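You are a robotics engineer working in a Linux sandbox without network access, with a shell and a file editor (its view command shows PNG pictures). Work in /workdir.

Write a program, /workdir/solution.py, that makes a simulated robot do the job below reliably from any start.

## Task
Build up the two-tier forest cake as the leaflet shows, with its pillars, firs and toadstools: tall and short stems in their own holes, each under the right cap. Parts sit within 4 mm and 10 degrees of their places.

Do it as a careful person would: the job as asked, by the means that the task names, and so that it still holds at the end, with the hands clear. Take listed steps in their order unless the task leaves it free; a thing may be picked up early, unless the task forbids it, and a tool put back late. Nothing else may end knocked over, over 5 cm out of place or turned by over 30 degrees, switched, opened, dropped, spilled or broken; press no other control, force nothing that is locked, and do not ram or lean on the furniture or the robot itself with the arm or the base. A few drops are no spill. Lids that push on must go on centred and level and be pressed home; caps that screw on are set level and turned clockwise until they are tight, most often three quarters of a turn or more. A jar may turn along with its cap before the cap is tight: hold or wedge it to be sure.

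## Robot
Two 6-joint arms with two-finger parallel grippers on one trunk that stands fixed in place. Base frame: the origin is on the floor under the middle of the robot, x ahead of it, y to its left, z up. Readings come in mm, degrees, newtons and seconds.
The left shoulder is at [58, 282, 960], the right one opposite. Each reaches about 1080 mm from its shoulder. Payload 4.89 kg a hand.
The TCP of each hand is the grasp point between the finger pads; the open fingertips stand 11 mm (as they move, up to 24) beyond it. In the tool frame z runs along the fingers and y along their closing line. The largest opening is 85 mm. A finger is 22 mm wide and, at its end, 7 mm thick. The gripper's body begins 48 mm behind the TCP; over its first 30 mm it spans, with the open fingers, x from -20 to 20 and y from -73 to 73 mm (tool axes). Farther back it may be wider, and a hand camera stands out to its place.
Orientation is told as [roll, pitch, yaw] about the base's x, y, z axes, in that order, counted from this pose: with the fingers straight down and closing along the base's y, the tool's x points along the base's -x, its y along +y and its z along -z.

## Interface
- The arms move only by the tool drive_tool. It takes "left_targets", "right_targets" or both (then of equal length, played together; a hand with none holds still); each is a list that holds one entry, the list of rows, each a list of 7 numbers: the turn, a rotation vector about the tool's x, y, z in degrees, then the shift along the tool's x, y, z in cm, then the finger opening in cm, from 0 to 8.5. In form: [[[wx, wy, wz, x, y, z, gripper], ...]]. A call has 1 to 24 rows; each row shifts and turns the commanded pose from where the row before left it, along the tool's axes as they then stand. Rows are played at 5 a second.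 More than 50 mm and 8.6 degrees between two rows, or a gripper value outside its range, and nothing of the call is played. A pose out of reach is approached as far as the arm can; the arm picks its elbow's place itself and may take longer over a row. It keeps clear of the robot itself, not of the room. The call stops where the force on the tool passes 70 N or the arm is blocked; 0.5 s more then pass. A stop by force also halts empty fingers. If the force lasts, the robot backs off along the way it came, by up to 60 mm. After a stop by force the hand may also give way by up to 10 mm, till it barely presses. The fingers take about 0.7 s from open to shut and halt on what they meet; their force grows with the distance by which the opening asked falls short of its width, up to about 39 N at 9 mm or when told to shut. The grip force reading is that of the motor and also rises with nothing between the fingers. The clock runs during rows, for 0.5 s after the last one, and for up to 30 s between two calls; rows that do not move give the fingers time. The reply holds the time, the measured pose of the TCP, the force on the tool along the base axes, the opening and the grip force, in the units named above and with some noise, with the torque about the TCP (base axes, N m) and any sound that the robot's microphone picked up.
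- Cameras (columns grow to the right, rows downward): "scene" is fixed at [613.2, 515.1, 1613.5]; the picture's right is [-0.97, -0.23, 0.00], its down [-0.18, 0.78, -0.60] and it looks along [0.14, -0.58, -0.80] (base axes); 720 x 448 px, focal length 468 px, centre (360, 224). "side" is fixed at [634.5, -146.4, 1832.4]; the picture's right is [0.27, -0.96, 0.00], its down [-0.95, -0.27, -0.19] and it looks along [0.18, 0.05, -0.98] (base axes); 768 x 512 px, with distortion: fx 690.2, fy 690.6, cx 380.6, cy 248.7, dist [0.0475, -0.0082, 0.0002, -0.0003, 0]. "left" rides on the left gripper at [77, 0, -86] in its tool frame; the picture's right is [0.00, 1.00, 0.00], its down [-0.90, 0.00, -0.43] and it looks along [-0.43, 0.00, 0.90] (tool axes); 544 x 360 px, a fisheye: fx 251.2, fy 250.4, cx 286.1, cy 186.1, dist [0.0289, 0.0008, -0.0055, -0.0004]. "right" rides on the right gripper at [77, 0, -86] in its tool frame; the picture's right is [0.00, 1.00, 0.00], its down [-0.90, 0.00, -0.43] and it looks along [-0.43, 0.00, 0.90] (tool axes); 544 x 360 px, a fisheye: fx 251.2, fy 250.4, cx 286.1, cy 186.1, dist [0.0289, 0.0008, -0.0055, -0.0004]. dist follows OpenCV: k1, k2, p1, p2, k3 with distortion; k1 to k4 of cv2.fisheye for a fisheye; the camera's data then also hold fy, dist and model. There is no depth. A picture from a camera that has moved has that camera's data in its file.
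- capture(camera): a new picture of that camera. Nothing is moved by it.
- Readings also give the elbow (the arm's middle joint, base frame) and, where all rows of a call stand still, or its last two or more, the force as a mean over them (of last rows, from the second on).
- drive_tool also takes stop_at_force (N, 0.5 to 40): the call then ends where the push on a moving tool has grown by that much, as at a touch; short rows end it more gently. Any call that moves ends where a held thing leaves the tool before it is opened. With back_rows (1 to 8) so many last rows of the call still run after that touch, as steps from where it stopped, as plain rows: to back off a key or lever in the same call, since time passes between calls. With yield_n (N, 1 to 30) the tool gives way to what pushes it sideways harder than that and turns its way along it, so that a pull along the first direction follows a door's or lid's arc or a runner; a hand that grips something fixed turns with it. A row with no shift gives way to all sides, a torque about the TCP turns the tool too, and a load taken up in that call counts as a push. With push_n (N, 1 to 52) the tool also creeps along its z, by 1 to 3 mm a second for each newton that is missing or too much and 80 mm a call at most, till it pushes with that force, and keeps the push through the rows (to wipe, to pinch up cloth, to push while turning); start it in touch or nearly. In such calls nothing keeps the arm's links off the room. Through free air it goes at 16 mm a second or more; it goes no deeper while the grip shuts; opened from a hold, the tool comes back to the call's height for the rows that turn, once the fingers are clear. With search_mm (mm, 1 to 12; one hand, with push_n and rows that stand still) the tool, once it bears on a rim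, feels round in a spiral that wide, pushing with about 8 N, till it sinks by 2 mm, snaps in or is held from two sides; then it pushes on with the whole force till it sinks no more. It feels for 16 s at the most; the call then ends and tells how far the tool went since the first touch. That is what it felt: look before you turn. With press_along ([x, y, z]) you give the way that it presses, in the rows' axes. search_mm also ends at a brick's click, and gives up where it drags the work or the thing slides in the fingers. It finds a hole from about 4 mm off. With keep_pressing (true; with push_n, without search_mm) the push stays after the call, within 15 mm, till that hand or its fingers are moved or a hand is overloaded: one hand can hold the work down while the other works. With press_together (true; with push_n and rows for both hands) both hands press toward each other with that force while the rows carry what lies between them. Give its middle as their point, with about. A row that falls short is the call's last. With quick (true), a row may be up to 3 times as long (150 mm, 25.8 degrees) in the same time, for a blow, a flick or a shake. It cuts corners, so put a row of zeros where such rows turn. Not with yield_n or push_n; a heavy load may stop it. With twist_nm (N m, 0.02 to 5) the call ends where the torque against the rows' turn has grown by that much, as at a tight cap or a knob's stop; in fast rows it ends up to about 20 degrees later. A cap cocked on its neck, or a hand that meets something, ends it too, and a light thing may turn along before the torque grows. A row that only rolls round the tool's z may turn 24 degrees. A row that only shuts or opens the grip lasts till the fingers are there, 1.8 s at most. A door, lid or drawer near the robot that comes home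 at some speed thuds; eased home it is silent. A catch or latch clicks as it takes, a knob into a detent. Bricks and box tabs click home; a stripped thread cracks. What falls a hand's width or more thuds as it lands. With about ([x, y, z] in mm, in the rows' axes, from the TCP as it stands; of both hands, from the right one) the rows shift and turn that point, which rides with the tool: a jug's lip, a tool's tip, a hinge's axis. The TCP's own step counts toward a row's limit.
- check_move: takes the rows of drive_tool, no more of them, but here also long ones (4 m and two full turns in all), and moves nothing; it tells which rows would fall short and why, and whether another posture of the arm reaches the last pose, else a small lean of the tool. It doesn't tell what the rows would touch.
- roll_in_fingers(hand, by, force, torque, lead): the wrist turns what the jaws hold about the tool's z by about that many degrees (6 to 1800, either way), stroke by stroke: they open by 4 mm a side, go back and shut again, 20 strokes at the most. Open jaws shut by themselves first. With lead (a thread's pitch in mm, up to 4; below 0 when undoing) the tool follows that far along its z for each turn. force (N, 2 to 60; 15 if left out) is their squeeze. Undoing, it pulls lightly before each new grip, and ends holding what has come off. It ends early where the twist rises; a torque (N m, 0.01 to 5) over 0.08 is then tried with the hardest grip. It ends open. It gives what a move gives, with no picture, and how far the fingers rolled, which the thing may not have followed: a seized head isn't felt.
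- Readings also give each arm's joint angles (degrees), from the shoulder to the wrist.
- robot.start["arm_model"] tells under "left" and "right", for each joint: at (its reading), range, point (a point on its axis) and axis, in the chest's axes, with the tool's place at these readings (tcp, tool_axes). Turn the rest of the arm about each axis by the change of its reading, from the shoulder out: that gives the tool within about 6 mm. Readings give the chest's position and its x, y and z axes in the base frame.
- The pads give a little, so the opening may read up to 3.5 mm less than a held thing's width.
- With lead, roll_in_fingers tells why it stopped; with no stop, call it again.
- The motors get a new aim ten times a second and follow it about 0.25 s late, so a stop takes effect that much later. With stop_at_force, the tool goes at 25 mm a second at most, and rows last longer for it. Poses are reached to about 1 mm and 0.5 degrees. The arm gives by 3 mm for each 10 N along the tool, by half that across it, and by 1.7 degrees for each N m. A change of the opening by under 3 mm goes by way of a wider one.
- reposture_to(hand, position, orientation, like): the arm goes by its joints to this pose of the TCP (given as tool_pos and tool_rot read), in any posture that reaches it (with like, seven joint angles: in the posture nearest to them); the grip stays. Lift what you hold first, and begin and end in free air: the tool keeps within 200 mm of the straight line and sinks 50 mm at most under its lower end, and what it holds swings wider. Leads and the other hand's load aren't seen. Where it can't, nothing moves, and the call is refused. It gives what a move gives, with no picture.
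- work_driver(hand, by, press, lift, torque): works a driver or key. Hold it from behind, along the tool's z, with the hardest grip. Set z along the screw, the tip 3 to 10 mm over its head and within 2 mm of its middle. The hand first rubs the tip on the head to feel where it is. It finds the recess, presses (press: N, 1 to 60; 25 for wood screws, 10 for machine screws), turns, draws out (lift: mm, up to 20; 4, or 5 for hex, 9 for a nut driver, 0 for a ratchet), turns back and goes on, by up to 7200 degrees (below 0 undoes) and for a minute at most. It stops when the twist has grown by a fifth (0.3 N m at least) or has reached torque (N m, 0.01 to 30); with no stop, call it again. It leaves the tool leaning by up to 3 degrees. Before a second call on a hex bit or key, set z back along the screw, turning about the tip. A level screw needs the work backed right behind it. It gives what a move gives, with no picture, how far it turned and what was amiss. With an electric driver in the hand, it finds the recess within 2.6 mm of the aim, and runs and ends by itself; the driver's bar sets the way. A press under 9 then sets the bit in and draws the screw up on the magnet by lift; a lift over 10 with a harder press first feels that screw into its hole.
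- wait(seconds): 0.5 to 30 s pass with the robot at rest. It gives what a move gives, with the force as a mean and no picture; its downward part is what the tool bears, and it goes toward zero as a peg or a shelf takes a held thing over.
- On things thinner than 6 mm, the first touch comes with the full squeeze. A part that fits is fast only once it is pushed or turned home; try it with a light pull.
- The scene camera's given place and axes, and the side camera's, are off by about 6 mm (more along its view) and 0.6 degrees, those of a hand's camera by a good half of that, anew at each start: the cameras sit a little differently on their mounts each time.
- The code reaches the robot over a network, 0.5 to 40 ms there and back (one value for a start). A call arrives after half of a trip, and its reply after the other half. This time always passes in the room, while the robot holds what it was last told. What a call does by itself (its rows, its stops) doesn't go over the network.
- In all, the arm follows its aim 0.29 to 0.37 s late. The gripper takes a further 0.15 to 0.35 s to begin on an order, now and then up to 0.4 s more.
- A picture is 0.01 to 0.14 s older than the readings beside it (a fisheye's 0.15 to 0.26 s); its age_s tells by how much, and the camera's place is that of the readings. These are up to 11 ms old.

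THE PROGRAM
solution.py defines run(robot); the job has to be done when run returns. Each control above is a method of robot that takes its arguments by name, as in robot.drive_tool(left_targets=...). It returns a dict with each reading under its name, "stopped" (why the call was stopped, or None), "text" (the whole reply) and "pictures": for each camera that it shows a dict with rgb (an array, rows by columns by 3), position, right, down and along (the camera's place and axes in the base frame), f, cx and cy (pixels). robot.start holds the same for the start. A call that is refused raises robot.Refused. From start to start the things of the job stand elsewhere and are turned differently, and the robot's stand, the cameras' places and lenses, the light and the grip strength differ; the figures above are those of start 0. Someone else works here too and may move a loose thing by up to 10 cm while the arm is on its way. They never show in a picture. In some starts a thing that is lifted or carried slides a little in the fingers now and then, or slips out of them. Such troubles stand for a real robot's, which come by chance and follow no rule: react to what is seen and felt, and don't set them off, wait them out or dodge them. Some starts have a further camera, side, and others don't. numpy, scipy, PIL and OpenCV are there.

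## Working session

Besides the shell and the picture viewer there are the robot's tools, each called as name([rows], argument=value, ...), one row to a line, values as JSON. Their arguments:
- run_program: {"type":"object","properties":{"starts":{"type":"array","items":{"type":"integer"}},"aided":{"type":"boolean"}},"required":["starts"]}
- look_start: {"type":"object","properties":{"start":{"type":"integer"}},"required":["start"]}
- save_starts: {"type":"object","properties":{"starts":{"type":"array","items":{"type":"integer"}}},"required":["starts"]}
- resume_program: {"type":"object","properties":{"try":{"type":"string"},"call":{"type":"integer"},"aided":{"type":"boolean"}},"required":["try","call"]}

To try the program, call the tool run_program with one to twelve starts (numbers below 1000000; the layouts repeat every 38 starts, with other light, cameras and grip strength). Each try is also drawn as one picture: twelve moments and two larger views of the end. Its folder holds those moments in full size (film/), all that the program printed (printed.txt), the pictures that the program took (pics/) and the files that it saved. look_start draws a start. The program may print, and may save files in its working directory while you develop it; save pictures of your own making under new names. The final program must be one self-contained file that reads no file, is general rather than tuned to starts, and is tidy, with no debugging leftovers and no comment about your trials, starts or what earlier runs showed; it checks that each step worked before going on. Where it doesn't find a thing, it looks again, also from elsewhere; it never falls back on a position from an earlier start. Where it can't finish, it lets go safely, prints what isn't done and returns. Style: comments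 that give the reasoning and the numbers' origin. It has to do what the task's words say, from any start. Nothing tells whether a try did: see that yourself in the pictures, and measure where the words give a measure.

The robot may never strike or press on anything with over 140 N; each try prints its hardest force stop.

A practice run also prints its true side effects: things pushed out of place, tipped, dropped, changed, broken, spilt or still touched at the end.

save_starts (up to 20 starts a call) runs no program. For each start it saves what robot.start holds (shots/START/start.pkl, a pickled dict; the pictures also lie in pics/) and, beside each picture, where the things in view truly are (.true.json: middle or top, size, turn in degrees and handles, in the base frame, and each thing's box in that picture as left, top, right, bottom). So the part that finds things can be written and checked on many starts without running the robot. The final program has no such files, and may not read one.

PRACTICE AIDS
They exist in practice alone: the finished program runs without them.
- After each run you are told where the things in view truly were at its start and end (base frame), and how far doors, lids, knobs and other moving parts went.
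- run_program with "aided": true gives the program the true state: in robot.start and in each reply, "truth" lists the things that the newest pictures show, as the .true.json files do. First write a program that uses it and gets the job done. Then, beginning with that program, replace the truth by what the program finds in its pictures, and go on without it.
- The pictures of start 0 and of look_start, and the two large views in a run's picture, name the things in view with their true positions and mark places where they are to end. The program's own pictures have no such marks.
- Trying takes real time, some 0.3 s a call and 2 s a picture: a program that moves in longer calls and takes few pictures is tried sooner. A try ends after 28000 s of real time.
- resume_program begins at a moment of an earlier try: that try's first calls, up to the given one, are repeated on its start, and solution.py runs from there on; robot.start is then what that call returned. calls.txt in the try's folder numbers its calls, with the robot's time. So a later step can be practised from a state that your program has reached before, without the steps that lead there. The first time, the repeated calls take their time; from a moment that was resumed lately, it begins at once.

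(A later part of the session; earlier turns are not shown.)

```bash
cd /workdir; cat src/p1_base.py src/p2_arm.py
```

```text
"""Builds the two-tier forest cake of the leaflet.

Both hand cameras are first calibrated on the holes of the cake.  Then every part goes the same way:
it is found, a grip is planned that has room at both ends of the trip, it is picked up, its seat in
the fingers is measured with both hand cameras, it is lowered into its place by touch, and it is
looked at there.  Lengths are in mm, angles in degrees, places in the robot's base frame.
"""
import collections
import functools
import itertools

import cv2
import numpy as np
from scipy.ndimage import gaussian_filter1d, map_coordinates, maximum_filter1d
from scipy.optimize import least_squares
from scipy.spatial import cKDTree
from scipy.spatial.transform import Rotation, Slerp

# ---------------------------------------------------------------------------------------------
# The kit.  Sizes were measured in rectified close-up pictures and by touch.
# ---------------------------------------------------------------------------------------------
UP = np.array([0.0, 0.0, 1.0])
TABLE = 740.0
BOARD_TOP, BOARD_RADIUS = TABLE + 15.8, 150.0
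CAKE_TOP, CAKE_RADIUS = TABLE + 80.9, 102.0
RACK_TOP = TABLE + 28.0
TRAYS = {"rack": ((100.0, 100.0), RACK_TOP), "slate": ((95.0, 65.0), TABLE + 8.0)}     # half sizes, top
PEG = 12.0                  # length of the peg under a stem or a fir
PIN = 8.0                   # length of the pin on a stem, which a cap takes in
PILLAR_DEPTH = 63.0         # how far a pillar sinks into the cake
SMALL_HOLE, WIDE_HOLE = 4.6, 8.8    # radii
SQUARE = 28.0 * np.array([[1, 1, 0], [1, -1, 0], [-1, 1, 0], [-1, -1, 0.0]])      # of the pillars, and of the tier's pegs


def dome(radius, height):
    """Outline of a cap; all three kinds are this one shape, scaled."""
    return np.array([(0, 0.9), (0.1, 0.97), (0.3, 1), (0.5, 0.98), (0.72, 0.86), (0.89, 0.61), (0.98, 0.3), (1, 0.02)]) * (height, radius)


# Every part is round: its outline as (height over its foot, radius).
OUTLINE = {kind: np.array(rows, float) for kind, rows in {
    "pillar": [(0, 8), (115, 8)],
    "short": [(0, 2.7), (4, 4), (12, 4), (12.01, 7.2), (15, 7.8), (34, 6.3), (34.01, 4.1), (38.5, 4.1), (42, 2.3)],
    "tall": [(0, 2.7), (4, 4), (12, 4), (12.01, 8), (17, 8.7), (57, 6.2), (57.01, 4.1), (61.5, 4.1), (65, 2.3)],
    "fir": [(0, 2.7), (4, 4), (12, 4), (12.01, 6.3), (26, 6.3), (26.01, 15), (46, 9.8), (46.01, 12.2), (61, 6.8),
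            (61.01, 8.6), (80, 0.5)],
    "red": dome(21.0, 20.7),
    "yellow": dome(15.4, 22.1),
    "brown": dome(17.5, 20.3),
    "cake": [(0, BOARD_RADIUS), (BOARD_TOP - TABLE, BOARD_RADIUS), (BOARD_TOP - TABLE + 0.01, CAKE_RADIUS),
             (CAKE_TOP - TABLE, CAKE_RADIUS)],
    "tier": [(8, 63), (12, 63), (12.01, 48.5), (59, 48.5), (59.01, 8), (94, 8), (94.01, 4.1), (98.5, 4.1), (102, 2.3)],
    "peg": [(0, 2.7), (4, 4), (8, 4)],      # under the tier
}.items()}
CAPS = ("red", "yellow", "brown")


def polar(radius, angle, z):
    return np.array([radius * np.cos(np.radians(angle)), radius * np.sin(np.radians(angle)), z])


class Seat:
    """The place of one part: its foot in the cake's frame, how deep it goes in, and the seats it rests on."""

    def __init__(self, kind, mouth, bases=()):
        self.kind, self.mouth, self.bases = kind, np.array(mouth, float), bases
        self.depth = PILLAR_DEPTH if kind == "pillar" else PIN if kind in CAPS + ("tier",) else PEG
        self.foot = self.mouth - self.depth * UP

    def capped(self, colour):
        return Seat(colour, self.foot + OUTLINE[self.kind][-1, 0] * UP, [self])


# The leaflet's steps 2 to 7, with the places of its view from above (x to the right, y toward the
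# pillars).  Within a step, a place that the others would wall in comes first.
PILLARS = [Seat("pillar", corner + [0, 30, CAKE_TOP]) for corner in SQUARE]
STEMS = [Seat("short", polar(128, 230, BOARD_TOP)),
         Seat("short", polar(81, 248, CAKE_TOP)), Seat("short", polar(81, 292, CAKE_TOP)),
         Seat("tall", polar(81, 204, CAKE_TOP)), Seat("tall", polar(81, 336, CAKE_TOP))]
FIRS = [Seat("fir", polar(128, angle, BOARD_TOP)) for angle in (162, 194, 322, 358)]
TIER = Seat("tier", [0, 30, PILLARS[0].foot[2] + OUTLINE["pillar"][-1, 0]], PILLARS)
STEPS = [PILLARS, STEMS, [stem.capped(colour) for stem, colour in zip(STEMS, ("brown", "yellow", "brown", "red", "yellow"))],
         FIRS, [TIER], [TIER.capped("red")]]
SEATS = [seat for step in STEPS for seat in step]
STOCK = collections.Counter(seat.kind for seat in SEATS)
RACK_MOUTHS = np.array([(x, y, RACK_TOP) for x in (-75, -25, 25, 75) for y in (-75, -25, 25, 75)])


def hole_radius(kind):
    return WIDE_HOLE if kind == "pillar" else SMALL_HOLE


def rack_depth(kind):
    return 24.0 if kind == "pillar" else PEG


CAKE_HOLES = [(seat.mouth, hole_radius(seat.kind)) for seat in PILLARS + STEMS + FIRS]


class Trouble(Exception):
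    """A step did not work out; the message says what was seen or felt."""


class Stuck(Exception):
    """The job cannot be finished."""


# ---------------------------------------------------------------------------------------------
# Geometry
# ---------------------------------------------------------------------------------------------
def norm(v):
    return np.linalg.norm(v, axis=-1)


def unit(v):
    return v / (norm(v)[..., None] + 1e-12)


def dot(a, b):
    return np.sum(a * b, axis=-1)


def turn(vector):
    """Matrix of a rotation vector (or of many)."""
    return Rotation.from_rotvec(np.array(vector, float), degrees=True).as_matrix()


def turn_vector(matrix):
    return Rotation.from_matrix(matrix).as_rotvec(degrees=True)


def angle_between(a, b):
    return np.degrees(np.arctan2(norm(np.cross(a, b)), dot(a, b)))


def swing(a, b):
    """The least rotation that takes direction a to direction b."""
    return turn(unit(np.cross(a, b)) * angle_between(a, b))


def across(axis):
    """Two directions at right angles to an axis and to each other."""
    first = unit(np.cross(axis, UP if abs(axis[2]) < 0.9 else [1.0, 0.0, 0.0]))
    return first, np.cross(axis, first)


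def heading(angle):
    angle = np.radians(angle)
    return np.stack([np.cos(angle), np.sin(angle), 0 * angle], -1)


def bearing(v):
    return np.degrees(np.arctan2(v[..., 1], v[..., 0]))


def wrap(angle, period=360.0):
    return (angle + period / 2) % period - period / 2


def tool_axes(roll, pitch, yaw):
    """The tool's axes (columns) for an orientation as the robot tells it."""
    angles = np.stack(np.broadcast_arrays(roll, pitch, yaw), -1).astype(float)
    return Rotation.from_euler("xyz", angles, degrees=True).as_matrix() @ np.diag([-1.0, 1.0, -1.0])


def combinations(*ranges):
    """Every combination of the ranges' values, as one flat array for each range."""
    return [grid.ravel().astype(float) for grid in np.meshgrid(*ranges, indexing="ij")]


def on_table(pose, points):
    """Base-frame places of points of a flat-lying body whose pose is (x, y, yaw)."""
    return np.asarray(points, float) @ turn(UP * pose[2]).T + [pose[0], pose[1], 0.0]


def boxes_block(boxes, origin, axes, eye, points):
    """Which lines from an eye to points pass through boxes (x0, x1, y0, y1, z0, z1) of some frame."""
    start, way = (eye - origin) @ axes, (points - eye) @ axes + 1e-9
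    crossings = (boxes.reshape(-1, 3, 2) - start[:, None]) / way[:, None, :, None]
    first, last = crossings.min(axis=3).max(axis=2), crossings.max(axis=3).min(axis=2)
    return np.any(np.maximum(first, 0.0) < np.minimum(last, 1.0), axis=1)


class Part:
    """A round part: the middle of its foot, and its axis from foot to top."""

    def __init__(self, kind, foot, axis=UP):
        self.kind, self.foot, self.axis = kind, np.array(foot, float), np.array(axis, float)
        self.outline = OUTLINE[kind]
        self.length = self.outline[-1, 0]
        self.score = 0.0    # how well the pictures bore this pose out, 0 to 1

    def at(self, height):
        return self.foot + np.multiply.outer(height, self.axis)

    def radius(self, height):
        return np.interp(height, *self.outline.T, left=-1.0, right=-1.0)

    def moved(self, rotation, shift):
        return Part(self.kind, rotation @ self.foot + shift, rotation @ self.axis)

    def rings(self, spacing=4.0, count=12):
        """Rings of points all over the surface."""
        heights = np.union1d(self.outline[:, 0], np.arange(self.outline[0, 0], self.length, spacing))
        spokes = heading(np.arange(count) * 360.0 / count)[:, :2] @ np.array(across(self.axis))
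        return self.at(heights)[:, None] + self.radius(heights)[:, None, None] * spokes

    def blocks(self, eye, points):
        """Which lines from an eye to points pass through the part.  Each stretch of the outline is a
        cone, inside which a quadratic in the line's parameter is negative."""
        start, way = eye - self.foot, points - eye
        height, rise = start @ self.axis, (way @ self.axis)[:, None] + 1e-9
        start, way = start - height * self.axis, way - rise * self.axis
        heights, radii = self.outline.T
        slope = np.diff(radii) / np.diff(heights)
        crossings = (heights - height) / rise
        first = np.maximum(np.minimum(crossings[:, :-1], crossings[:, 1:]), 0.0)
        last = np.minimum(np.maximum(crossings[:, :-1], crossings[:, 1:]), 1.0)
        radius, growth = radii[:-1] + slope * (height - heights[:-1]), slope * rise
        a, b = dot(way, way)[:, None] - growth ** 2, (way @ start)[:, None] - radius * growth
        t = np.stack([first, last, np.clip(-b / (a + 1e-12), first, last)])
        return np.any(((a * t + 2 * b) * t + start @ start < radius ** 2) & (first < last), axis=(0, 2))

    def edges(self, eye, spacing=2.0):
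        """Points on the edges that an eye sees of the part, and the edges' directions."""
        height = (eye - self.foot) @ self.axis
        toward = eye - self.at(height)
        front = unit(toward + 1e-6 * across(self.axis)[0])
        side = np.cross(self.axis, front)
        closed = np.vstack([[self.outline[0, 0], 0], self.outline, [self.length, 0]])
        runs = np.diff(closed, axis=0)
        lengths, slants = norm(runs), unit(runs)
        facing = slants[:, ::-1] * [-1, 1]      # each stretch's normal, along the axis and outward

        # On the flanks, where the surface runs along the line of sight.
        stretch = np.repeat(np.arange(len(runs)), np.round(lengths / spacing).astype(int))
        share = (np.arange(len(stretch)) - np.searchsorted(stretch, stretch) + 0.5) / np.bincount(stretch)[stretch]
        flank = closed[stretch] + share[:, None] * runs[stretch]
        cosine = dot(flank - [height, 0], facing[stretch]) / (facing[stretch, 1] * norm(toward) + 1e-9)
        keep = np.tile(np.flatnonzero(abs(cosine) < 1), 2)
        flank_angle = np.arccos(cosine[keep]) * np.repeat([1, -1], len(keep) // 2)

        # On the rims: all round where they are sharp, else where only one of their faces is seen.
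        counts = np.ceil(2 * np.pi * self.outline[:, 1] / spacing).astype(int)
        rim = np.repeat(np.arange(len(counts)), counts)
        rim_angle = 2 * np.pi * (np.arange(len(rim)) - np.searchsorted(rim, rim)) / counts[rim]
        sight = np.stack([height + 0 * rim, norm(toward) * np.cos(rim_angle)], -1) - self.outline[rim]
        lower, upper = facing[rim], facing[rim + 1]
        edge = (dot(lower, upper) < 0.7) | (dot(sight, lower) * dot(sight, upper) < 0)

        angle = np.r_[flank_angle, rim_angle[edge]][:, None]
        spokes = np.cos(angle) * front + np.sin(angle) * side
        points, normals = (v[:, :1] * self.axis + v[:, 1:] * spokes for v in (
            np.vstack([flank[keep], self.outline[rim[edge]]]), np.vstack([facing[stretch[keep]], unit(lower + upper)[edge]])))
        directions = np.cross(self.axis, spokes)
        directions[:len(keep)] = np.cross(normals, directions)[:len(keep)]
        seen = ~self.blocks(eye, self.foot + points + 0.3 * normals)
        return self.foot + points[seen], directions[seen]

    def overlaps(self, other):
        mine, theirs = (np.linspace(part.outline[0, 0], part.length, 12) for part in (self, other))
        return np.any(norm(self.at(mine)[:, None] - other.at(theirs)) < 0.6 * (self.radius(mine)[:, None] + other.radius(theirs)))

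    @property
    def middle(self):
        return self.at(self.length / 2)

    @property
    def lean(self):
        return angle_between(self.axis, UP)


class Tier(Part):
    """The small tier once its pegs are known.  A side of their square runs along spoke."""

    def __init__(self, foot, axis, spoke):
        super().__init__("tier", foot, axis)
        self.spoke = unit(spoke - dot(spoke, axis) * axis)

    def moved(self, rotation, shift):
        return Tier(rotation @ self.foot + shift, rotation @ self.axis, rotation @ self.spoke)

    def edges(self, eye, spacing=6.0):
        """The pegs' edges get many more points than their length, since only they show the turn."""
        feet = self.foot + SQUARE[:, :2] @ [self.spoke, np.cross(self.axis, self.spoke)]
        points, directions = map(np.vstack, zip(*[Part("peg", foot, self.axis).edges(eye, 0.8) for foot in feet]))
        seen = ~self.blocks(eye, points - 0.3 * self.axis)
        return [np.vstack(pair) for pair in zip(super().edges(eye, spacing), (points[seen], directions[seen]))]


class Tray:
    """The rack or the slate: a flat box on the table."""

    def __init__(self, kind, pose):
        self.kind, self.pose = kind, np.array(pose, float)
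        self.half, self.top = TRAYS[kind]
        self.middle, self.axis = np.array([*self.pose[:2], self.top]), UP
        self.score = 0.0

    def moved(self, rotation, shift):
        return Tray(self.kind, [*(rotation @ self.middle + shift)[:2], self.pose[2] + bearing(rotation[:, 0])])

    def blocks(self, eye, points):
        box = np.r_[np.outer(self.half, [-1, 1]).ravel(), TABLE - self.top, -0.5]
        return boxes_block(box, self.middle, turn(UP * self.pose[2]), eye, points)

    def edges(self, eye, spacing=6.0):
        """Points on the rim of its top, and the rim's direction."""
        corners = on_table(self.pose, [[x * self.half[0], y * self.half[1], self.top]
                                       for x, y in ((1, 1), (-1, 1), (-1, -1), (1, -1), (1, 1))])
        sides = [np.linspace(a, b, int(norm(b - a) / spacing)) for a, b in zip(corners, corners[1:])]
        return np.vstack([side[1:-1] for side in sides]), unit(np.vstack([side[2:] - side[1:-1] for side in sides]))
# ---------------------------------------------------------------------------------------------
# The arms
# ---------------------------------------------------------------------------------------------
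FULL_OPENING = 85.0
PAD_HALF = 11.0
CAMERA = np.array([77.0, 0.0, -86.0])   # in the tool frame
CAMERA_AXES = turn([0.0, -25.6, 0.0]) @ turn([0.0, 0.0, 90.0])     # its right, down and along
LINK_RADIUS = 50.0


def fingertip(opening):
    """How far the fingertips stand beyond the TCP: they swing on links of 57 mm."""
    return 24.3 - 57.0 + np.sqrt(57.0 ** 2 - (opening / 2 - 5.0) ** 2)


def hand_boxes(opening):
    """The hand as boxes (x0, x1, y0, y1, z0, z1) in the tool frame, from its outline as the other
    hand's camera sees it.  The first four are the fingers."""
    tip, inner = fingertip(opening), opening / 2
    finger = [(11, inner, inner + 7, tip - 9, tip), (11, inner, inner + 14, tip - 42, tip - 9),
              (14, inner, inner + 32, tip - 56, tip - 42), (19, inner - 4, min(inner + 44, 76), tip - 75, tip - 56)]
    boxes = [(-x, x, *sorted((side * y0, side * y1)), z0, z1) for x, y0, y1, z0, z1 in finger for side in (1, -1)]
    return np.array(boxes + [(-20, 20, -74, 74, -100, min(tip - 75, -50)),   # palm and knuckles
                             (-38, 38, -38, 38, -200, -100),                 # body
                             (38, 101, -17, 17, -125, -84),                  # camera and its bracket
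                             (-55, -33, -18, 18, -130, -84)], float)         # box on the body's back


def box_points(box, spacing):
    """Points on a box's faces."""
    ranges = [np.linspace(low, high, int(np.ceil((high - low) / spacing)) + 1) for low, high in box.reshape(3, 2)]
    points = np.stack(combinations(*ranges), -1)
    return points[np.any((points == box[::2]) | (points == box[1::2]), axis=1)]


@functools.lru_cache(maxsize=None)
def hand_points(opening):
    """Points on the fingers (which may come close to a surface below them), and on the rest."""
    boxes = hand_boxes(opening)
    return (np.vstack([box_points(box, 7.5) for box in boxes[:4]]),
            np.vstack([box_points(box, 20.0 if k == 9 else 13.0) for k, box in enumerate(boxes[4:], 4)]))


class Arm:
    """One arm: its kinematics, its newest readings and its plain moves."""

    def __init__(self, robot, side):
        self.robot, self.side = robot, side
        self.sign = 1.0 if side == "left" else -1.0
        model = robot.start["arm_model"][side]
        point, axis = np.array(model["point"]), np.array(model["axis"])
        self.base = point[0] + robot.start["chest position"]
        self.limits = np.delete(np.array(model["range"]), 2, axis=0)    # the third entry is no joint

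        def in_plane(a, b):
            return norm(np.cross(a - b, axis[1]))

        self.upper, self.fore = in_plane(point[3], point[1]), in_plane(point[4], point[3])
        self.offset = abs(dot(point[5] - point[0], axis[1]))
        self.wrist = abs(dot(point[6] - point[5], axis[5]))
        self.hand = abs(dot(model["tcp"] - point[5], axis[6]))
        self.mount = np.zeros(6)    # the camera's shift and turn from its given place, in its own axes
        self.tint = None            # the table's colour as the camera shows it
        self.setbacks = collections.Counter()   # how often each style of grip has come to nothing
        self.held = None            # the part in the fingers, in the tool frame
        self.origin = None          # and where that was taken from
        self.read(robot.start)
        self.grip = min(self.opening, FULL_OPENING)

    def read(self, reply):
        self.p = np.array(reply[self.side + "_tool_pos"], float)
        self.R = tool_axes(*reply[self.side + "_tool_rot"])
        self.force = np.array(reply[self.side + "_force"], float)
        self.opening = reply[self.side + "_opening"]

    def joints(self, p, R):
        """Joint angles for tool poses (elbow up, as the arm stands), and the degrees that are left
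        to the nearest joint's end; these are negative for a pose out of reach."""
        z = R[..., 2]
        wrist = p - self.hand * z - self.base
        swivel = bearing(wrist) + self.sign * np.degrees(np.arcsin(np.minimum(self.offset / norm(wrist[..., :2]), 1)))
        ahead, sideways = heading(swivel), heading(swivel + 90)
        link = unit(np.cross(z, sideways))
        end = wrist - self.wrist * link
        out, height = dot(end, ahead), end[..., 2]
        cosine = (out ** 2 + height ** 2 - self.upper ** 2 - self.fore ** 2) / (2 * self.upper * self.fore)
        bend = np.arccos(np.clip(cosine, -1, 1))
        lift = np.arctan2(out, height) - np.arctan2(self.fore * np.sin(bend), self.upper + self.fore * np.cos(bend))
        pitch = lift + bend + np.pi / 2 - np.arctan2(dot(link, ahead), link[..., 2])
        lean = np.pi / 2 + self.sign * np.arcsin(np.clip(dot(z, sideways), -1, 1))
        roll = -self.sign * np.arctan2(dot(np.cross(-link, R[..., 0]), z), dot(-link, R[..., 0]))
        q = np.stack([-self.sign * swivel, *np.degrees([lift, bend, pitch, lean, roll])], -1)
        slack = np.minimum(q - self.limits[:, 0], self.limits[:, 1] - q)
        # A nearly straight elbow gains hardly any reach, so its last degrees count for little.
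        slack[..., 2] -= 10.0
        return q, slack.min(axis=-1)

    def chain(self, q):
        """For joint angles: the TCP, the tool's axes, and points along the arm's links."""
        swivel = -self.sign * q[..., 0]
        ahead, sideways = heading(swivel), heading(swivel + 90)

        def direction(angle):
            angle = np.radians(angle)[..., None]
            return np.sin(angle) * ahead + np.cos(angle) * UP

        elbow = self.base + self.upper * direction(q[..., 1])
        end = elbow + self.fore * direction(q[..., 1] + q[..., 2])
        slant = q[..., 1] + q[..., 2] - q[..., 3] + 90
        link = direction(slant)
        inner = end - self.sign * self.offset * sideways
        wrist = inner + self.wrist * link
        lean, roll = np.radians(q[..., 4:5] - 90), -self.sign * np.radians(q[..., 5:6])
        z = np.cos(lean) * direction(slant + 90) + self.sign * np.sin(lean) * sideways
        x = -np.cos(roll) * link - np.sin(roll) * np.cross(z, link)
        p = wrist + self.hand * z
        corners = [elbow, end, inner, wrist, p - 200 * z]
        links = [a + (b - a) * t for a, b, count in zip(corners, corners[1:], (8, 3, 2, 2))
                 for t in np.arange(1, count + 1) / count]
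        return p, np.stack([x, np.cross(z, x), z], -1), np.stack(links, -2)

    def body(self, p, R, opening):
        """For tool poses: points on the fingers, and on the rest of the hand and the arm."""
        fingers, rest = (points @ np.swapaxes(R, -1, -2) + p[..., None, :] for points in hand_points(round(opening)))
        links = self.chain(self.joints(p, R)[0])[2]
        shell = links[..., None, :] + LINK_RADIUS * np.vstack([np.eye(3), -np.eye(3)])
        return fingers, np.concatenate([rest, shell.reshape(*links.shape[:-2], -1, 3)], axis=-2)

    def load(self):
        """The held part, in the base frame."""
        return self.held.moved(self.R, self.p)

    def hold(self, part):
        self.held = part.moved(self.R.T, -self.R.T @ self.p)

    def follow(self, poses, rest=0, **options):
        """Plays tool poses, one row each, then rows that stand still.  Rows are steps, and they are
        counted from the measured pose, so that no error adds up.  Returns why it stopped, or None."""
        rows, p, R = [], self.p, self.R
        for goal, axes in poses:
            rows.append([*turn_vector(R.T @ axes), *(R.T @ (goal - p) / 10), self.grip / 10])
            p, R = goal, axes
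        rows = np.array(rows + [[0, 0, 0, 0, 0, 0, self.grip / 10]] * rest).tolist()
        for first in range(0, len(rows), 24):
            reply = self.robot.drive_tool(**{self.side + "_targets": [rows[first:first + 24]]}, **options)
            self.read(reply)
            if reply["stopped"]:
                return reply["stopped"]
        return None

    def move(self, p, R=None, step=40.0, rest=0, **options):
        """Moves in a straight line."""
        R = self.R if R is None else R
        spin = turn_vector(R @ self.R.T)
        count = int(max(norm(p - self.p) / step, norm(spin) / 7.5)) + 1
        return self.follow([(self.p + (p - self.p) * t, turn(spin * t) @ self.R)
                            for t in np.arange(1, count + 1) / count], rest, **options)

    def settle(self, p, R, within=0.45, tries=4):
        """The joints stick by about a millimetre: asks for the rest of the way till the pose is met."""
        for _ in range(tries):
            if norm(p - self.p) < within and norm(turn_vector(R @ self.R.T)) < 0.3:
                break
            self.move(p, R)

        """Opens or shuts; the fingers begin up to 0.75 s late and need up to 0.7 s."""
        self.grip = float(np.clip(opening, 0.0, FULL_OPENING))
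        self.follow([], rest=4)

    def look(self):
        """A picture from this hand.  It is up to 0.26 s old, so the arm first stands still."""
        self.follow([], rest=1)
        view = View(self.robot.capture(camera=self.side)["pictures"][self.side], self.mount, self.tint)
        view.hide_hand(self)
        return view
```

```bash
cd /workdir; cat src/p3_view.py src/p4_bench.py
```

```text
# ---------------------------------------------------------------------------------------------
# Pictures
# ---------------------------------------------------------------------------------------------
# Colours as brightness, green over red and green over blue (logarithms, counted from the table's
# colour), and how far each strays with the shade; read off the parts in close-up pictures.
COLOURS = {name: np.array(rows) for name, rows in {
    "board": [(-0.29, 0.25, 0.32), (0.6, 0.08, 0.10)],
    "rack": [(-0.22, -0.14, 0.07), (0.4, 0.05, 0.07)],
    "slate": [(-0.57, 0.11, -0.22), (0.4, 0.06, 0.06)],
    "fir": [(-0.79, 0.34, 0.11), (0.4, 0.12, 0.09)],
    "red": [(-0.20, -0.47, -0.16), (0.5, 0.20, 0.10)],
    "yellow": [(-0.10, -0.07, 0.41), (0.5, 0.08, 0.14)],
    "brown": [(-0.33, -0.165, -0.03), (0.35, 0.06, 0.07)],
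    "cream": [(0.0, 0.03, -0.02), (0.6, 0.08, 0.12)],
}.items()}


class View:
    """A picture with its camera."""

    def __init__(self, picture, mount=np.zeros(6), tint=None):
        self.picture = picture
        self.tint = tint    # the table's colour as this camera shows it
        self.rgb = picture["rgb"].astype(np.float32)
        self.grey = self.rgb.mean(axis=2)
        # Logarithms make an edge as strong in shadow as in light; the 12 keeps the grain of black down.
        self.log = np.log(cv2.GaussianBlur(self.rgb, (0, 0), 0.7) + 12.0)
        self.free = np.ones(self.grey.shape, np.uint8)      # 1 where the picture shows the scene
        if picture.get("model") == "fisheye":
            rows, columns = np.indices(self.grey.shape)
            self.free[np.hypot(columns - picture["cx"], rows - picture["cy"]) > 1.1 * picture["f"]] = 0
        left, _, right = np.linalg.svd(np.stack([picture[k] for k in ("right", "down", "along")], 1))
        self.given_axes = left @ right
        self.remount(mount)
        self.hands = []     # (boxes, place, axes) of the hands, which may hide things
        self.load = None    # and a part that one of them holds
        self.maps = {}

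    def retint(self, tint):
        self.tint, self.maps = tint, {}

    def remount(self, mount):
        self.eye = self.picture["position"] + self.given_axes @ mount[:3]
        self.axes = self.given_axes @ turn(mount[3:])

    def project(self, points):
        """Pixel (column, row) of base-frame points."""
        camera = self.picture
        x, y, z = np.moveaxis((points - self.eye) @ self.axes, -1, 0)
        if camera.get("model") == "fisheye":
            radius = np.hypot(x, y) + 1e-9
            angle = np.arctan2(radius, z)
            scale = angle * np.polyval([*camera["dist"][::-1], 1.0], np.minimum(angle, 1.5) ** 2) / radius
        else:
            scale = 1 / np.maximum(z, 1.0)
            if "dist" in camera:    # the tangential terms stay far below a pixel
                scale = scale * np.polyval([*camera["dist"][1::-1], 1.0], np.minimum((x * x + y * y) * scale ** 2, 2))
        return np.stack([camera["cx"] + camera["f"] * x * scale,
                         camera["cy"] + camera.get("fy", camera["f"]) * y * scale], -1)

    @staticmethod
    def sample(image, pixels):
        """Values of an image at pixels of any array shape; 0 outside it."""
        flat = pixels.reshape(-1, 2).astype(np.float32)
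        padded = np.pad(flat, ((0, -len(flat) % 1024 or 1024), (0, 0))).reshape(-1, 1024, 2)    # remap wants a picture
        values = cv2.remap(image, padded, None, cv2.INTER_LINEAR)
        return values.reshape(-1, *image.shape[2:])[:len(flat)].reshape(pixels.shape[:-1] + image.shape[2:])

    def shows(self, pixels):
        return self.sample(self.free, pixels) > 0

    def likeness(self, name):
        """How well each pixel fits a colour, 0 to 1.  The cream parts are hardly told from the table
        by their colour, but what faces upward on them is whiter: "spot" marks such small patches."""
        if name not in self.maps:
            if name == "spot":
                raised = cv2.morphologyEx(self.log[..., 2], cv2.MORPH_TOPHAT, (disc(11, 1, 11) > 0.5).astype(np.uint8))
                bluer = (self.log[..., 2] - self.log[..., 0]) - np.float32(self.tint[2] - self.tint[0])
                self.maps[name] = np.clip(raised / 0.2 - 0.15, 0, 1) * np.clip(bluer / 0.08 - 0.9, 0, 1)
            else:
                colour = (self.log - self.tint) @ np.array([[1 / 3, -1, 0], [1 / 3, 1, 1], [1 / 3, 0, -1]])
                mean, spread = COLOURS[name]
                self.maps[name] = np.exp(-0.5 * np.sum(((colour - mean) / spread) ** 2, axis=2)).astype(np.float32)
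        return self.maps[name]

    def edge_field(self):
        """Each pixel's edge as a vector at twice its normal's angle, so that dark-to-light and
        light-to-dark count alike.  Faint edges reach nearly the same length, 1, as strong ones."""
        gx, gy = (cv2.Sobel(self.log, -1, *order, scale=1 / 8) for order in ((1, 0), (0, 1)))
        field = np.stack([dot(gx, gx) - dot(gy, gy), 2 * dot(gx, gy)], -1)
        strength = norm(field)
        floor = 4 * np.percentile(strength[self.free > 0], 30) + 1e-4       # keeps the grain down
        return (field / (cv2.dilate(strength, np.ones((3, 3), np.uint8)) + floor)[..., None]).astype(np.float32)

    def behind_hands(self, points):
        hidden = [boxes_block(boxes + np.array([-1, 1] * 3), p, R, self.eye, points) for boxes, p, R in self.hands]
        return np.any(hidden + ([self.load.blocks(self.eye, points)] if self.load else []), axis=0)

    def hide_hand(self, arm):
        """Marks where a hand covers the picture."""
        for box in hand_boxes(arm.opening)[:9 if norm(arm.p - self.eye) < 125 else None]:
            points = box_points(box + 0.7 * np.array([-1, 1] * 3), 20.0) @ arm.R.T + arm.p
            points = points[(points - self.eye) @ self.axes[:, 2] > 5]
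            if len(points) > 2:
                cv2.fillConvexPoly(self.free, cv2.convexHull(self.project(points).round().astype(np.int32)), 0)

    def flat(self, image, middle, half, size):
        """An image laid out on the level plane round a point, at size mm a cell (rows along x, columns
        along y), and where that is in sight."""
        x, y = [np.arange(-round(h / size), round(h / size) + 1) * size for h in np.broadcast_to(half, 2)]
        pixels = self.project(middle + np.stack(np.broadcast_arrays(x[:, None], y, 0.0), -1))
        return self.sample(image, pixels), self.shows(pixels)


def disc(radius, size, half):
    """A square of cells, half mm to each side, that holds 1 within a radius and 0 outside it."""
    steps = np.arange(-round(half / size), round(half / size) + 1) * size
    return np.clip((radius - np.hypot(steps[:, None], steps)) / size + 0.5, 0, 1).astype(np.float32)


def hole_map(view, middle, half, radius, size):
    """How much each cell of the plane round a point looks like the middle of a dark hole, -1 to 1."""
    rim = round((radius + 3.0) / size) * size
    image, seen = view.flat(view.log.mean(axis=2), middle, round(half / size) * size + rim, size)
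    template = 1 - disc(radius, size, rim)
    match = cv2.matchTemplate(image, template, cv2.TM_CCOEFF_NORMED)
    whole = cv2.matchTemplate(seen.astype(np.float32), np.ones_like(template), cv2.TM_CCORR) > 0.9 * template.size
    return np.where(whole, match, 0.0)


def find_hole(view, mouth, radius, search):
    """The middle of a hole's mouth within search mm of where it is expected, or None."""
    if unit(view.eye - mouth)[2] < 0.35:    # seen so flat that it is a slit
        return None
    match = hole_map(view, mouth, search, radius, 0.5)
    if match.max() < 0.7:
        return None
    mouth = mouth + [*(np.array(np.unravel_index(match.argmax(), match.shape)) - len(match) // 2) * 0.5, 0.0]
    # The rim is where it gets brighter fastest along each spoke; a circle is laid through that.
    spokes, steps = heading(np.arange(32) * 360 / 32), np.arange(radius - 2.2, radius + 2.2, 0.1)
    pixels = view.project(mouth + spokes[:, None] * steps[:, None])
    profiles = map_coordinates(view.grey, [pixels[..., 1], pixels[..., 0]], order=3, prefilter=False, mode="nearest")
    rim = steps[gaussian_filter1d(profiles, 3, axis=1, order=1, mode="nearest").argmax(axis=1)]
    fit = least_squares(lambda c: spokes[:, :2] @ c[:2] + c[2] - rim, [0, 0, radius], loss="cauchy", f_scale=0.2)
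    if np.median(abs(fit.fun)) > 0.3 or abs(fit.x[2] - radius) > 0.8:
        return None
    return mouth + [*fit.x[:2], 0.0]


def match_holes(views, holes, middle, search, yaws):
    """The pose (x, y, yaw) near middle at which a pattern of holes fits the views best, and how well."""
    extent = np.ceil(max(norm(mouth[:2]) for mouth, _ in holes)) + 1
    maps = {(z, radius): np.max([hole_map(view, np.array([*middle[:2], z]), extent + search, radius, 1.0)
                                 for view in views], axis=0).clip(0) ** 2
            for z, radius in {(mouth[2], radius) for mouth, radius in holes}}
    width, best = 2 * int(search) + 1, (-1.0, None)
    for yaw in yaws:
        total = 0
        for mouth, radius in holes:
            x, y = (on_table((0, 0, yaw), mouth)[:2] + extent).round().astype(int)
            total = total + maps[mouth[2], radius][x:x + width, y:y + width] / len(holes)
        if total.max() > best[0]:
            shift = np.array(np.unravel_index(total.argmax(), total.shape)) - int(search)
            best = (total.max(), np.array([*(middle[:2] + shift), yaw]))
    return best[1], best[0]


def sight_holes(view, pose, holes, search):
    """Those of a body's holes that a view shows: their places on the body, and where they are seen."""
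    found = [(mouth, find_hole(view, on_table(pose, mouth), radius, search)) for mouth, radius in holes]
    found = [pair for pair in found if pair[1] is not None]
    return np.array([pair[0] for pair in found]).reshape(-1, 3), np.array([pair[1] for pair in found]).reshape(-1, 3)


def fit_pose(pose, mouths, seen):
    """Moves a body's pose so that its holes lie where they were seen; the old pose counts a little,
    which settles what a single hole leaves open."""
    def misfit(x):
        return np.r_[(on_table(x, mouths) - seen)[:, :2].ravel(), 0.03 * (x - pose) * [1, 1, 3]]

    fit = least_squares(misfit, pose, loss="soft_l1", f_scale=0.4)
    return fit.x, norm(on_table(fit.x, mouths) - seen)


def calibrate(cake, shots):
    """Fits the cake's pose and the mounts of the hand cameras to the holes seen in shots, a list of
    (arm, view).  Returns the pose, and the typical misfit in pixels."""
    arms = list(dict.fromkeys(arm for arm, _ in shots))
    for search in (9.0, 3.0):
        sightings = []
        for arm, view in shots:
            view.remount(arm.mount)
            mouths, seen = sight_holes(view, cake, CAKE_HOLES, search)
            sightings.append((arms.index(arm), view, mouths, view.project(seen)))
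        count = sum(len(mouths) for _, _, mouths, _ in sightings)
        if count < 3 * len(shots):
            raise Trouble("too few of the cake's holes are in sight")

        def misfit(x):
            mounts, errors = x[3:].reshape(-1, 6), []
            for index, view, mouths, pixels in sightings:
                view.remount(mounts[index])
                errors.append((view.project(on_table(x[:3], mouths)) - pixels).ravel())
            # A mount is off by about 2 mm across its view, 5 along it and 0.25 degrees; a hole is seen to 0.4 pixels.
            return np.concatenate(errors + [(0.4 * mounts / [2, 2, 5, 0.25, 0.25, 0.25]).ravel()])

        fit = least_squares(misfit, np.concatenate([cake] + [arm.mount for arm in arms]), loss="soft_l1", f_scale=0.6)
        cake = fit.x[:3]
        for arm, mount in zip(arms, fit.x[3:].reshape(-1, 6)):
            arm.mount = mount
    for arm, view in shots:
        view.remount(arm.mount)
    return cake, np.median(abs(fit.fun[:2 * count]))


# ---------------------------------------------------------------------------------------------
# What stands on the table
# ---------------------------------------------------------------------------------------------
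CELL = 1.5
CORNER = np.array([450.0, -900.0])      # of the grid of heights, which covers what the arms reach
GRID = np.stack(np.indices((640, 1200)), -1) * CELL + CORNER
MARGINS = (1.5, 3.0, 4.5, 7.5, 12.0, 18.0)


def cells(points):
    index = ((points[..., :2] - CORNER) / CELL + 0.5).astype(np.int32)
    return index[..., 0].clip(0, GRID.shape[0] - 1), index[..., 1].clip(0, GRID.shape[1] - 1)


class Relief:
    """The height of everything on the table, widened by each of the margins.  The hand comes and
    goes straight up and down, so a pose is free if all of the hand is above the relief."""

    def __init__(self, heights):
        self.levels = []
        for step in np.diff(MARGINS, prepend=0.0):
            heights = cv2.dilate(heights, (disc(step, CELL, step) > 0.2).astype(np.uint8))
            self.levels.append(heights)

    def room(self, fingers, rest):
        """How much room the hand has, from 0 (none) to 4.  The fingers, whose place is known best, get
        by with the smaller margins, and with none under their tips."""
        at_fingers, at_rest = cells(fingers), cells(rest)
        return sum(np.all(fingers[..., 2] > self.levels[k][at_fingers], axis=-1)
                   & np.all(rest[..., 2] > self.levels[k + 2][at_rest] + MARGINS[k + 2], axis=-1) for k in range(4))

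    def lift(self, points):
        """How far points have to rise to clear everything by the widest margin."""
        return np.max(self.levels[-1][cells(points)] + MARGINS[-1] - points[..., 2], axis=-1)


class Bench:
    """The things of the job, as far as they have been found."""

    def __init__(self):
        self.cake = None        # its pose: x, y, yaw
        self.trays = {}         # by kind
        self.loose = []         # parts that are still to be built in
        self.built = {}         # the others, by their seat
        self.tried = set()      # the seats to which a part has been brought
        self.surveyed = False

    def parts(self, without=()):
        return [part for part in self.loose + list(self.built.values()) if part not in without]

    def missing(self):
        return STOCK - collections.Counter(part.kind for part in self.parts())

    def open_holes(self):
        return [hole for hole, seat in zip(CAKE_HOLES, PILLARS + STEMS + FIRS) if seat not in self.built]

    def add(self, part):
        """Books a part as built in if it sits in a seat, else as loose.  At a seat's depth it can only
        be in the hole or on the pin, whatever the pictures make of the last millimetres sideways."""
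        for seat in SEATS:
            off = part.foot - on_table(self.cake, seat.foot)
            if seat.kind == part.kind and norm(off[:2]) < 5.0 and abs(off[2]) < 2.5 and part.lean < 8:
                self.built[seat] = part
                return
        self.loose.append(part)

    def remove(self, part):
        self.loose = [other for other in self.loose if other is not part]
        self.built = {seat: other for seat, other in self.built.items() if other is not part}

    def move_cake(self, pose):
        """What is built in goes along."""
        rotation = turn(UP * (pose[2] - self.cake[2]))
        shift = np.append(pose[:2], 0) - rotation @ np.append(self.cake[:2], 0)
        self.cake, self.built = pose, {seat: part.moved(rotation, shift) for seat, part in self.built.items()}

    def floor(self, points):
        """The height of the surface that a thing would rest on at these places."""
        x, y = points[..., 0], points[..., 1]
        height = np.full(x.shape, TABLE, np.float32)
        for tray in self.trays.values():
            c, s, _ = heading(tray.pose[2])
            u, v = x - tray.pose[0], y - tray.pose[1]
            height[(abs(c * u + s * v) < tray.half[0]) & (abs(c * v - s * u) < tray.half[1])] = tray.top
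        if self.cake is not None:
            distance = np.hypot(x - self.cake[0], y - self.cake[1])
            height[distance < BOARD_RADIUS] = BOARD_TOP
            height[distance < CAKE_RADIUS] = CAKE_TOP
        return height

    def hidden(self, eye, points, without=()):
        """Which points something on the table hides from an eye."""
        hidden = np.zeros(len(points), bool)
        for part in self.parts(without) + [Part("cake", [*self.cake[:2], TABLE - 0.5])]:
            # Only a part near the lines of sight needs the full test.
            reach = np.hypot(part.length / 2, part.outline[:, 1].max())
            if len(points) and norm(np.cross(unit(points - eye), part.middle - eye)).min() < reach:
                hidden |= part.blocks(eye, points)
        for tray in self.trays.values():
            hidden |= tray.blocks(eye, points)
        return hidden

    def relief(self, without=()):
        heights = self.floor(GRID)
        slices = [np.vstack(pair) for part in self.parts(without) for rings in [part.rings(3.0, 24)]
                  for pair in zip(rings, rings[1:])]
        layer = np.zeros_like(heights)
        for points in sorted(slices, key=lambda points: points[:, 2].max()):
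            cv2.fillConvexPoly(layer, cv2.convexHull(np.stack(cells(points)[::-1], -1)), points[:, 2].max())
        heights = np.maximum(heights, layer)
        # Away from the job's things the table has not been looked at closely, so it counts as taken:
        # by boxes and the like, and behind the cake by the leaflet, which leans back and is 280 high.
        known = heights > TABLE
        for part in without:
            known[cells(part.rings())] = True
        distance = CELL * cv2.distanceTransform((~known).astype(np.uint8), cv2.DIST_L2, 5).clip(0, 1000)
        behind = GRID[..., 0].astype(np.float32) - (self.cake[0] + 185.0 if self.cake is not None else 900.0)
        unknown = np.maximum(np.clip(2 * (distance - 90), 0, 65), np.clip(2 * np.minimum(behind, distance - 15), 0, 280))
        if not self.surveyed:
            unknown = np.maximum(unknown, 120.0)    # as high as a pillar in the rack
        return Relief(np.maximum(heights, TABLE + unknown).astype(np.float32))


# ---------------------------------------------------------------------------------------------
# Getting about
# ---------------------------------------------------------------------------------------------
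ARM_GAP = 35.0      # kept between the two arms
SLACK = 4.0         # degrees kept from the joints' ends


class Rig:
    """The two arms over the bench."""

    def __init__(self, robot):
        self.robot = robot
        self.arms = [Arm(robot, "left"), Arm(robot, "right")]
        self.bench = Bench()

    def other(self, arm):
        return self.arms[arm is self.arms[0]]

    def cloud(self, arm, p, R):
        """Points all over an arm and what it holds."""
        points = list(arm.body(p, R, arm.opening))
        if arm.held:
            points.append(arm.held.rings(8.0, 8).reshape(-1, 3) @ np.swapaxes(R, -1, -2) + p[..., None, :])
        return np.concatenate(points, axis=-2)

    def gap_to_other(self, arm):
        """A function that tells how near points come to the other arm, up to 100 mm.  An arm that holds
        a part is about to go down and up."""
        other = self.other(arm)
        rises = np.array([-40.0, 0.0, 40.0] if other.held else [0.0])
        tree = cKDTree(self.cloud(other, other.p + np.outer(rises, UP), np.array([other.R] * len(rises))).reshape(-1, 3))
        return lambda points: tree.query(points, distance_upper_bound=100.0)[0].min(axis=-1)

    def swept(self, arm, route, p, R):
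        """Points all over an arm along a route, and on the way down to its goal."""
        places, axes = route
        return self.cloud(arm, np.vstack([places[::3], np.linspace(places[-1], p, 4)]), np.concatenate([axes[::3], [R] * 4]))[:, ::2]

    def route(self, arm, p, R, relief):
        """Poses that lead from above the arm's pose to above a goal, or None.  The joints turn evenly,
        so none runs into its end; the hand rises once, as far as it has to, and sinks once."""
        t, ends = np.linspace(0, 1, 90), np.array([arm.p, arm.p, p, p])
        outward = (ends - arm.base) * [1, 1, 0]
        for draw, tuck in ((0, 0), (0, 25), (90, 0), (180, 0), (180, 35)):
            # An outstretched arm cannot rise: it then bends its elbow on the way, or first draws the hand straight in.
            stops = ends - unit(outward) * np.minimum([0, draw, draw, 0], (norm(outward) - 550).clip(0))[:, None]
            q, ticks = arm.joints(stops, np.array([arm.R, arm.R, R, R]))[0], [0, draw / 1000, 1 - draw / 1000, 1]
            q = np.stack([np.interp(t, ticks, angles) for angles in q.T], -1)
            places, axes, _ = arm.chain(q + tuck * np.outer(np.sin(np.pi * t), [0, -0.5, 1, 0.5, 0, 0]))
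            heights = np.maximum(places[:, 2] + relief.lift(self.cloud(arm, places, axes)),
                                 np.linspace(arm.p[2], p[2], len(t)))
            heights = maximum_filter1d(heights, 3)
            places[:, 2] = np.minimum(np.maximum.accumulate(heights), np.maximum.accumulate(heights[::-1])[::-1])
            if arm.joints(places, axes)[1].min() > 0:
                return places, axes
        return None

    def travel(self, arm, p, R, relief=None, descend=True, make_room=True):
        """Takes a hand to a pose, or to the end of the route straight above it."""
        relief = relief or self.bench.relief()
        route = self.route(arm, p, R, relief)
        if route is None:
            raise Trouble(f"the {arm.side} arm finds no way to {p.round()}")
        other = self.other(arm)     # one that holds a part stays; ways are chosen so that it can
        if make_room and not other.held and self.gap_to_other(arm)(self.swept(arm, route, p, R)).min() < 0.8 * ARM_GAP:
            self.park(other, make_room=False)
        places, axes = route
        # Rows of at most 35 mm and 7.5 degrees; the robot rounds corners, which the margins allow for.
        rotations = Rotation.from_matrix(axes)
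        turns = np.degrees((rotations[1:] * rotations[:-1].inv()).magnitude())
        clock = np.r_[0, np.cumsum(np.maximum(norm(np.diff(places, axis=0)) / 35, turns / 7.5) + 1e-6)]
        ticks = np.linspace(0, clock[-1], int(clock[-1]) + 2)[1:]
        rows = zip(np.stack([np.interp(ticks, clock, v) for v in places.T], -1), Slerp(clock, rotations)(ticks).as_matrix())
        stop = (places[0, 2] - arm.p[2] > 2 and arm.move(places[0])) or arm.follow(rows)
        if not stop and descend and norm(arm.p - places[-1]) < 8 and places[-1, 2] - p[2] > 2:
            stop, places = arm.move(p, R), [p]
        if stop or norm(arm.p - places[-1]) > 8:
            arm.move(arm.p + 20 * UP)
            raise Trouble(f"the {arm.side} arm did not get to its goal: {stop or 'it fell short'}")

    def park(self, arm, make_room=True):
        """Takes a hand to its own side, clear of the table and of all that the other arm does."""
        place = np.array([480.0, arm.sign * 520.0, 1050.0])
        if norm(arm.p - place) > 20:
            self.travel(arm, place, tool_axes(0, 0, 0), make_room=make_room)

    def shoot(self, arm):
        """A picture from a hand where it stands, with the hands that may hide things in it."""
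        view = arm.look()
        view.hands = [(hand_boxes(a.opening)[:9 if a is arm else None], a.p, a.R) for a in self.arms]
        return view

    def vantage(self, arm, points, cost, distance, without, relief):
        """A tool pose from which the arm's camera sees points, or None.  cost rates the directions from
        the points to the camera; 1 weighs as much as a degree off the ideal direction."""
        other, target = self.other(arm), points.mean(axis=0)
        # The target shows above the picture's middle, away from the fingers, by the angle "raised".
        azimuth, elevation, twist, stretch, raised = combinations(
            np.arange(0, 360, 15), (-30, -15, 0, 15, 25, 35, 45, 60, 75, 89), np.arange(0, 360, 30), (1.0, 1.25, 1.55), (8, 24))
        outward = heading(azimuth) * np.cos(np.radians(elevation))[:, None] + np.outer(np.sin(np.radians(elevation)), UP)
        right = heading(azimuth + 90)
        aim = np.stack([right, np.cross(right, outward), -outward], -1)
        R = aim @ turn(np.outer(twist, UP)) @ turn(np.outer(raised, [-1, 0, 0])) @ CAMERA_AXES.T
        eyes = target + distance * stretch[:, None] * outward
        p = eyes - R @ CAMERA
        q, slack = arm.joints(p, R)
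        costs = (cost(outward) + 60 * (stretch - 1) + 0.06 * abs(q - arm.joints(arm.p, arm.R)[0]).max(axis=1)
                 + 0.5 * np.maximum(angle_between(R[..., 2], -UP) - 60, 0) + (0.1 if other.held else 0.6) * raised)
        gap = self.gap_to_other(arm) if other.held else lambda points: np.full(points.shape[:-2], np.inf)
        least = min(0.8 * ARM_GAP, gap(self.cloud(arm, arm.p, arm.R)) - 8)      # on the way there
        order = np.flatnonzero(slack > 2 * SLACK)
        order = order[np.argsort(costs[order])]
        best, unseen = (np.inf, None), {}
        for batch in np.array_split(order, len(order) // 100 + 1):
            if not len(batch) or costs[batch[0]] > best[0]:
                break
            clouds = self.cloud(arm, p[batch], R[batch])
            free = relief.lift(clouds) < 0
            free[free] = gap(clouds[free][:, ::7]) > ARM_GAP
            for k, cloud in zip(batch[free], clouds[free]):
                key = tuple(eyes[k].round())
                if key not in unseen:
                    hidden = self.bench.hidden(eyes[k], points, without)
                    unseen[key] = np.mean(hidden | boxes_block(hand_boxes(other.opening), other.p, other.R, eyes[k], points))
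                total = costs[k] + 150 * unseen[key]
                if total < best[0] and gap(cloud) > ARM_GAP:
                    route = self.route(arm, p[k], R[k], relief)
                    if route and gap(self.swept(arm, route, p[k], R[k])).min() > least:
                        best = (total, (p[k], R[k]))
        return best[1]

    def observe(self, arms, points, cost, distance=200.0, without=()):
        """A picture of points from the first of some arms whose camera gets to see them well."""
        relief = self.bench.relief()
        for arm in arms:
            pose = self.vantage(arm, points, cost, distance, without, relief)
            if pose:
                self.travel(arm, *pose, relief)
                return self.shoot(arm)
        raise Trouble(f"no camera gets to see {points.mean(axis=0).round()}")


def looking_from(azimuth, elevation):
    """A cost for Rig.vantage that asks for one direction."""
    ideal = heading(azimuth) * np.cos(np.radians(elevation)) + UP * np.sin(np.radians(elevation))
    return lambda outward: angle_between(outward, ideal)
```

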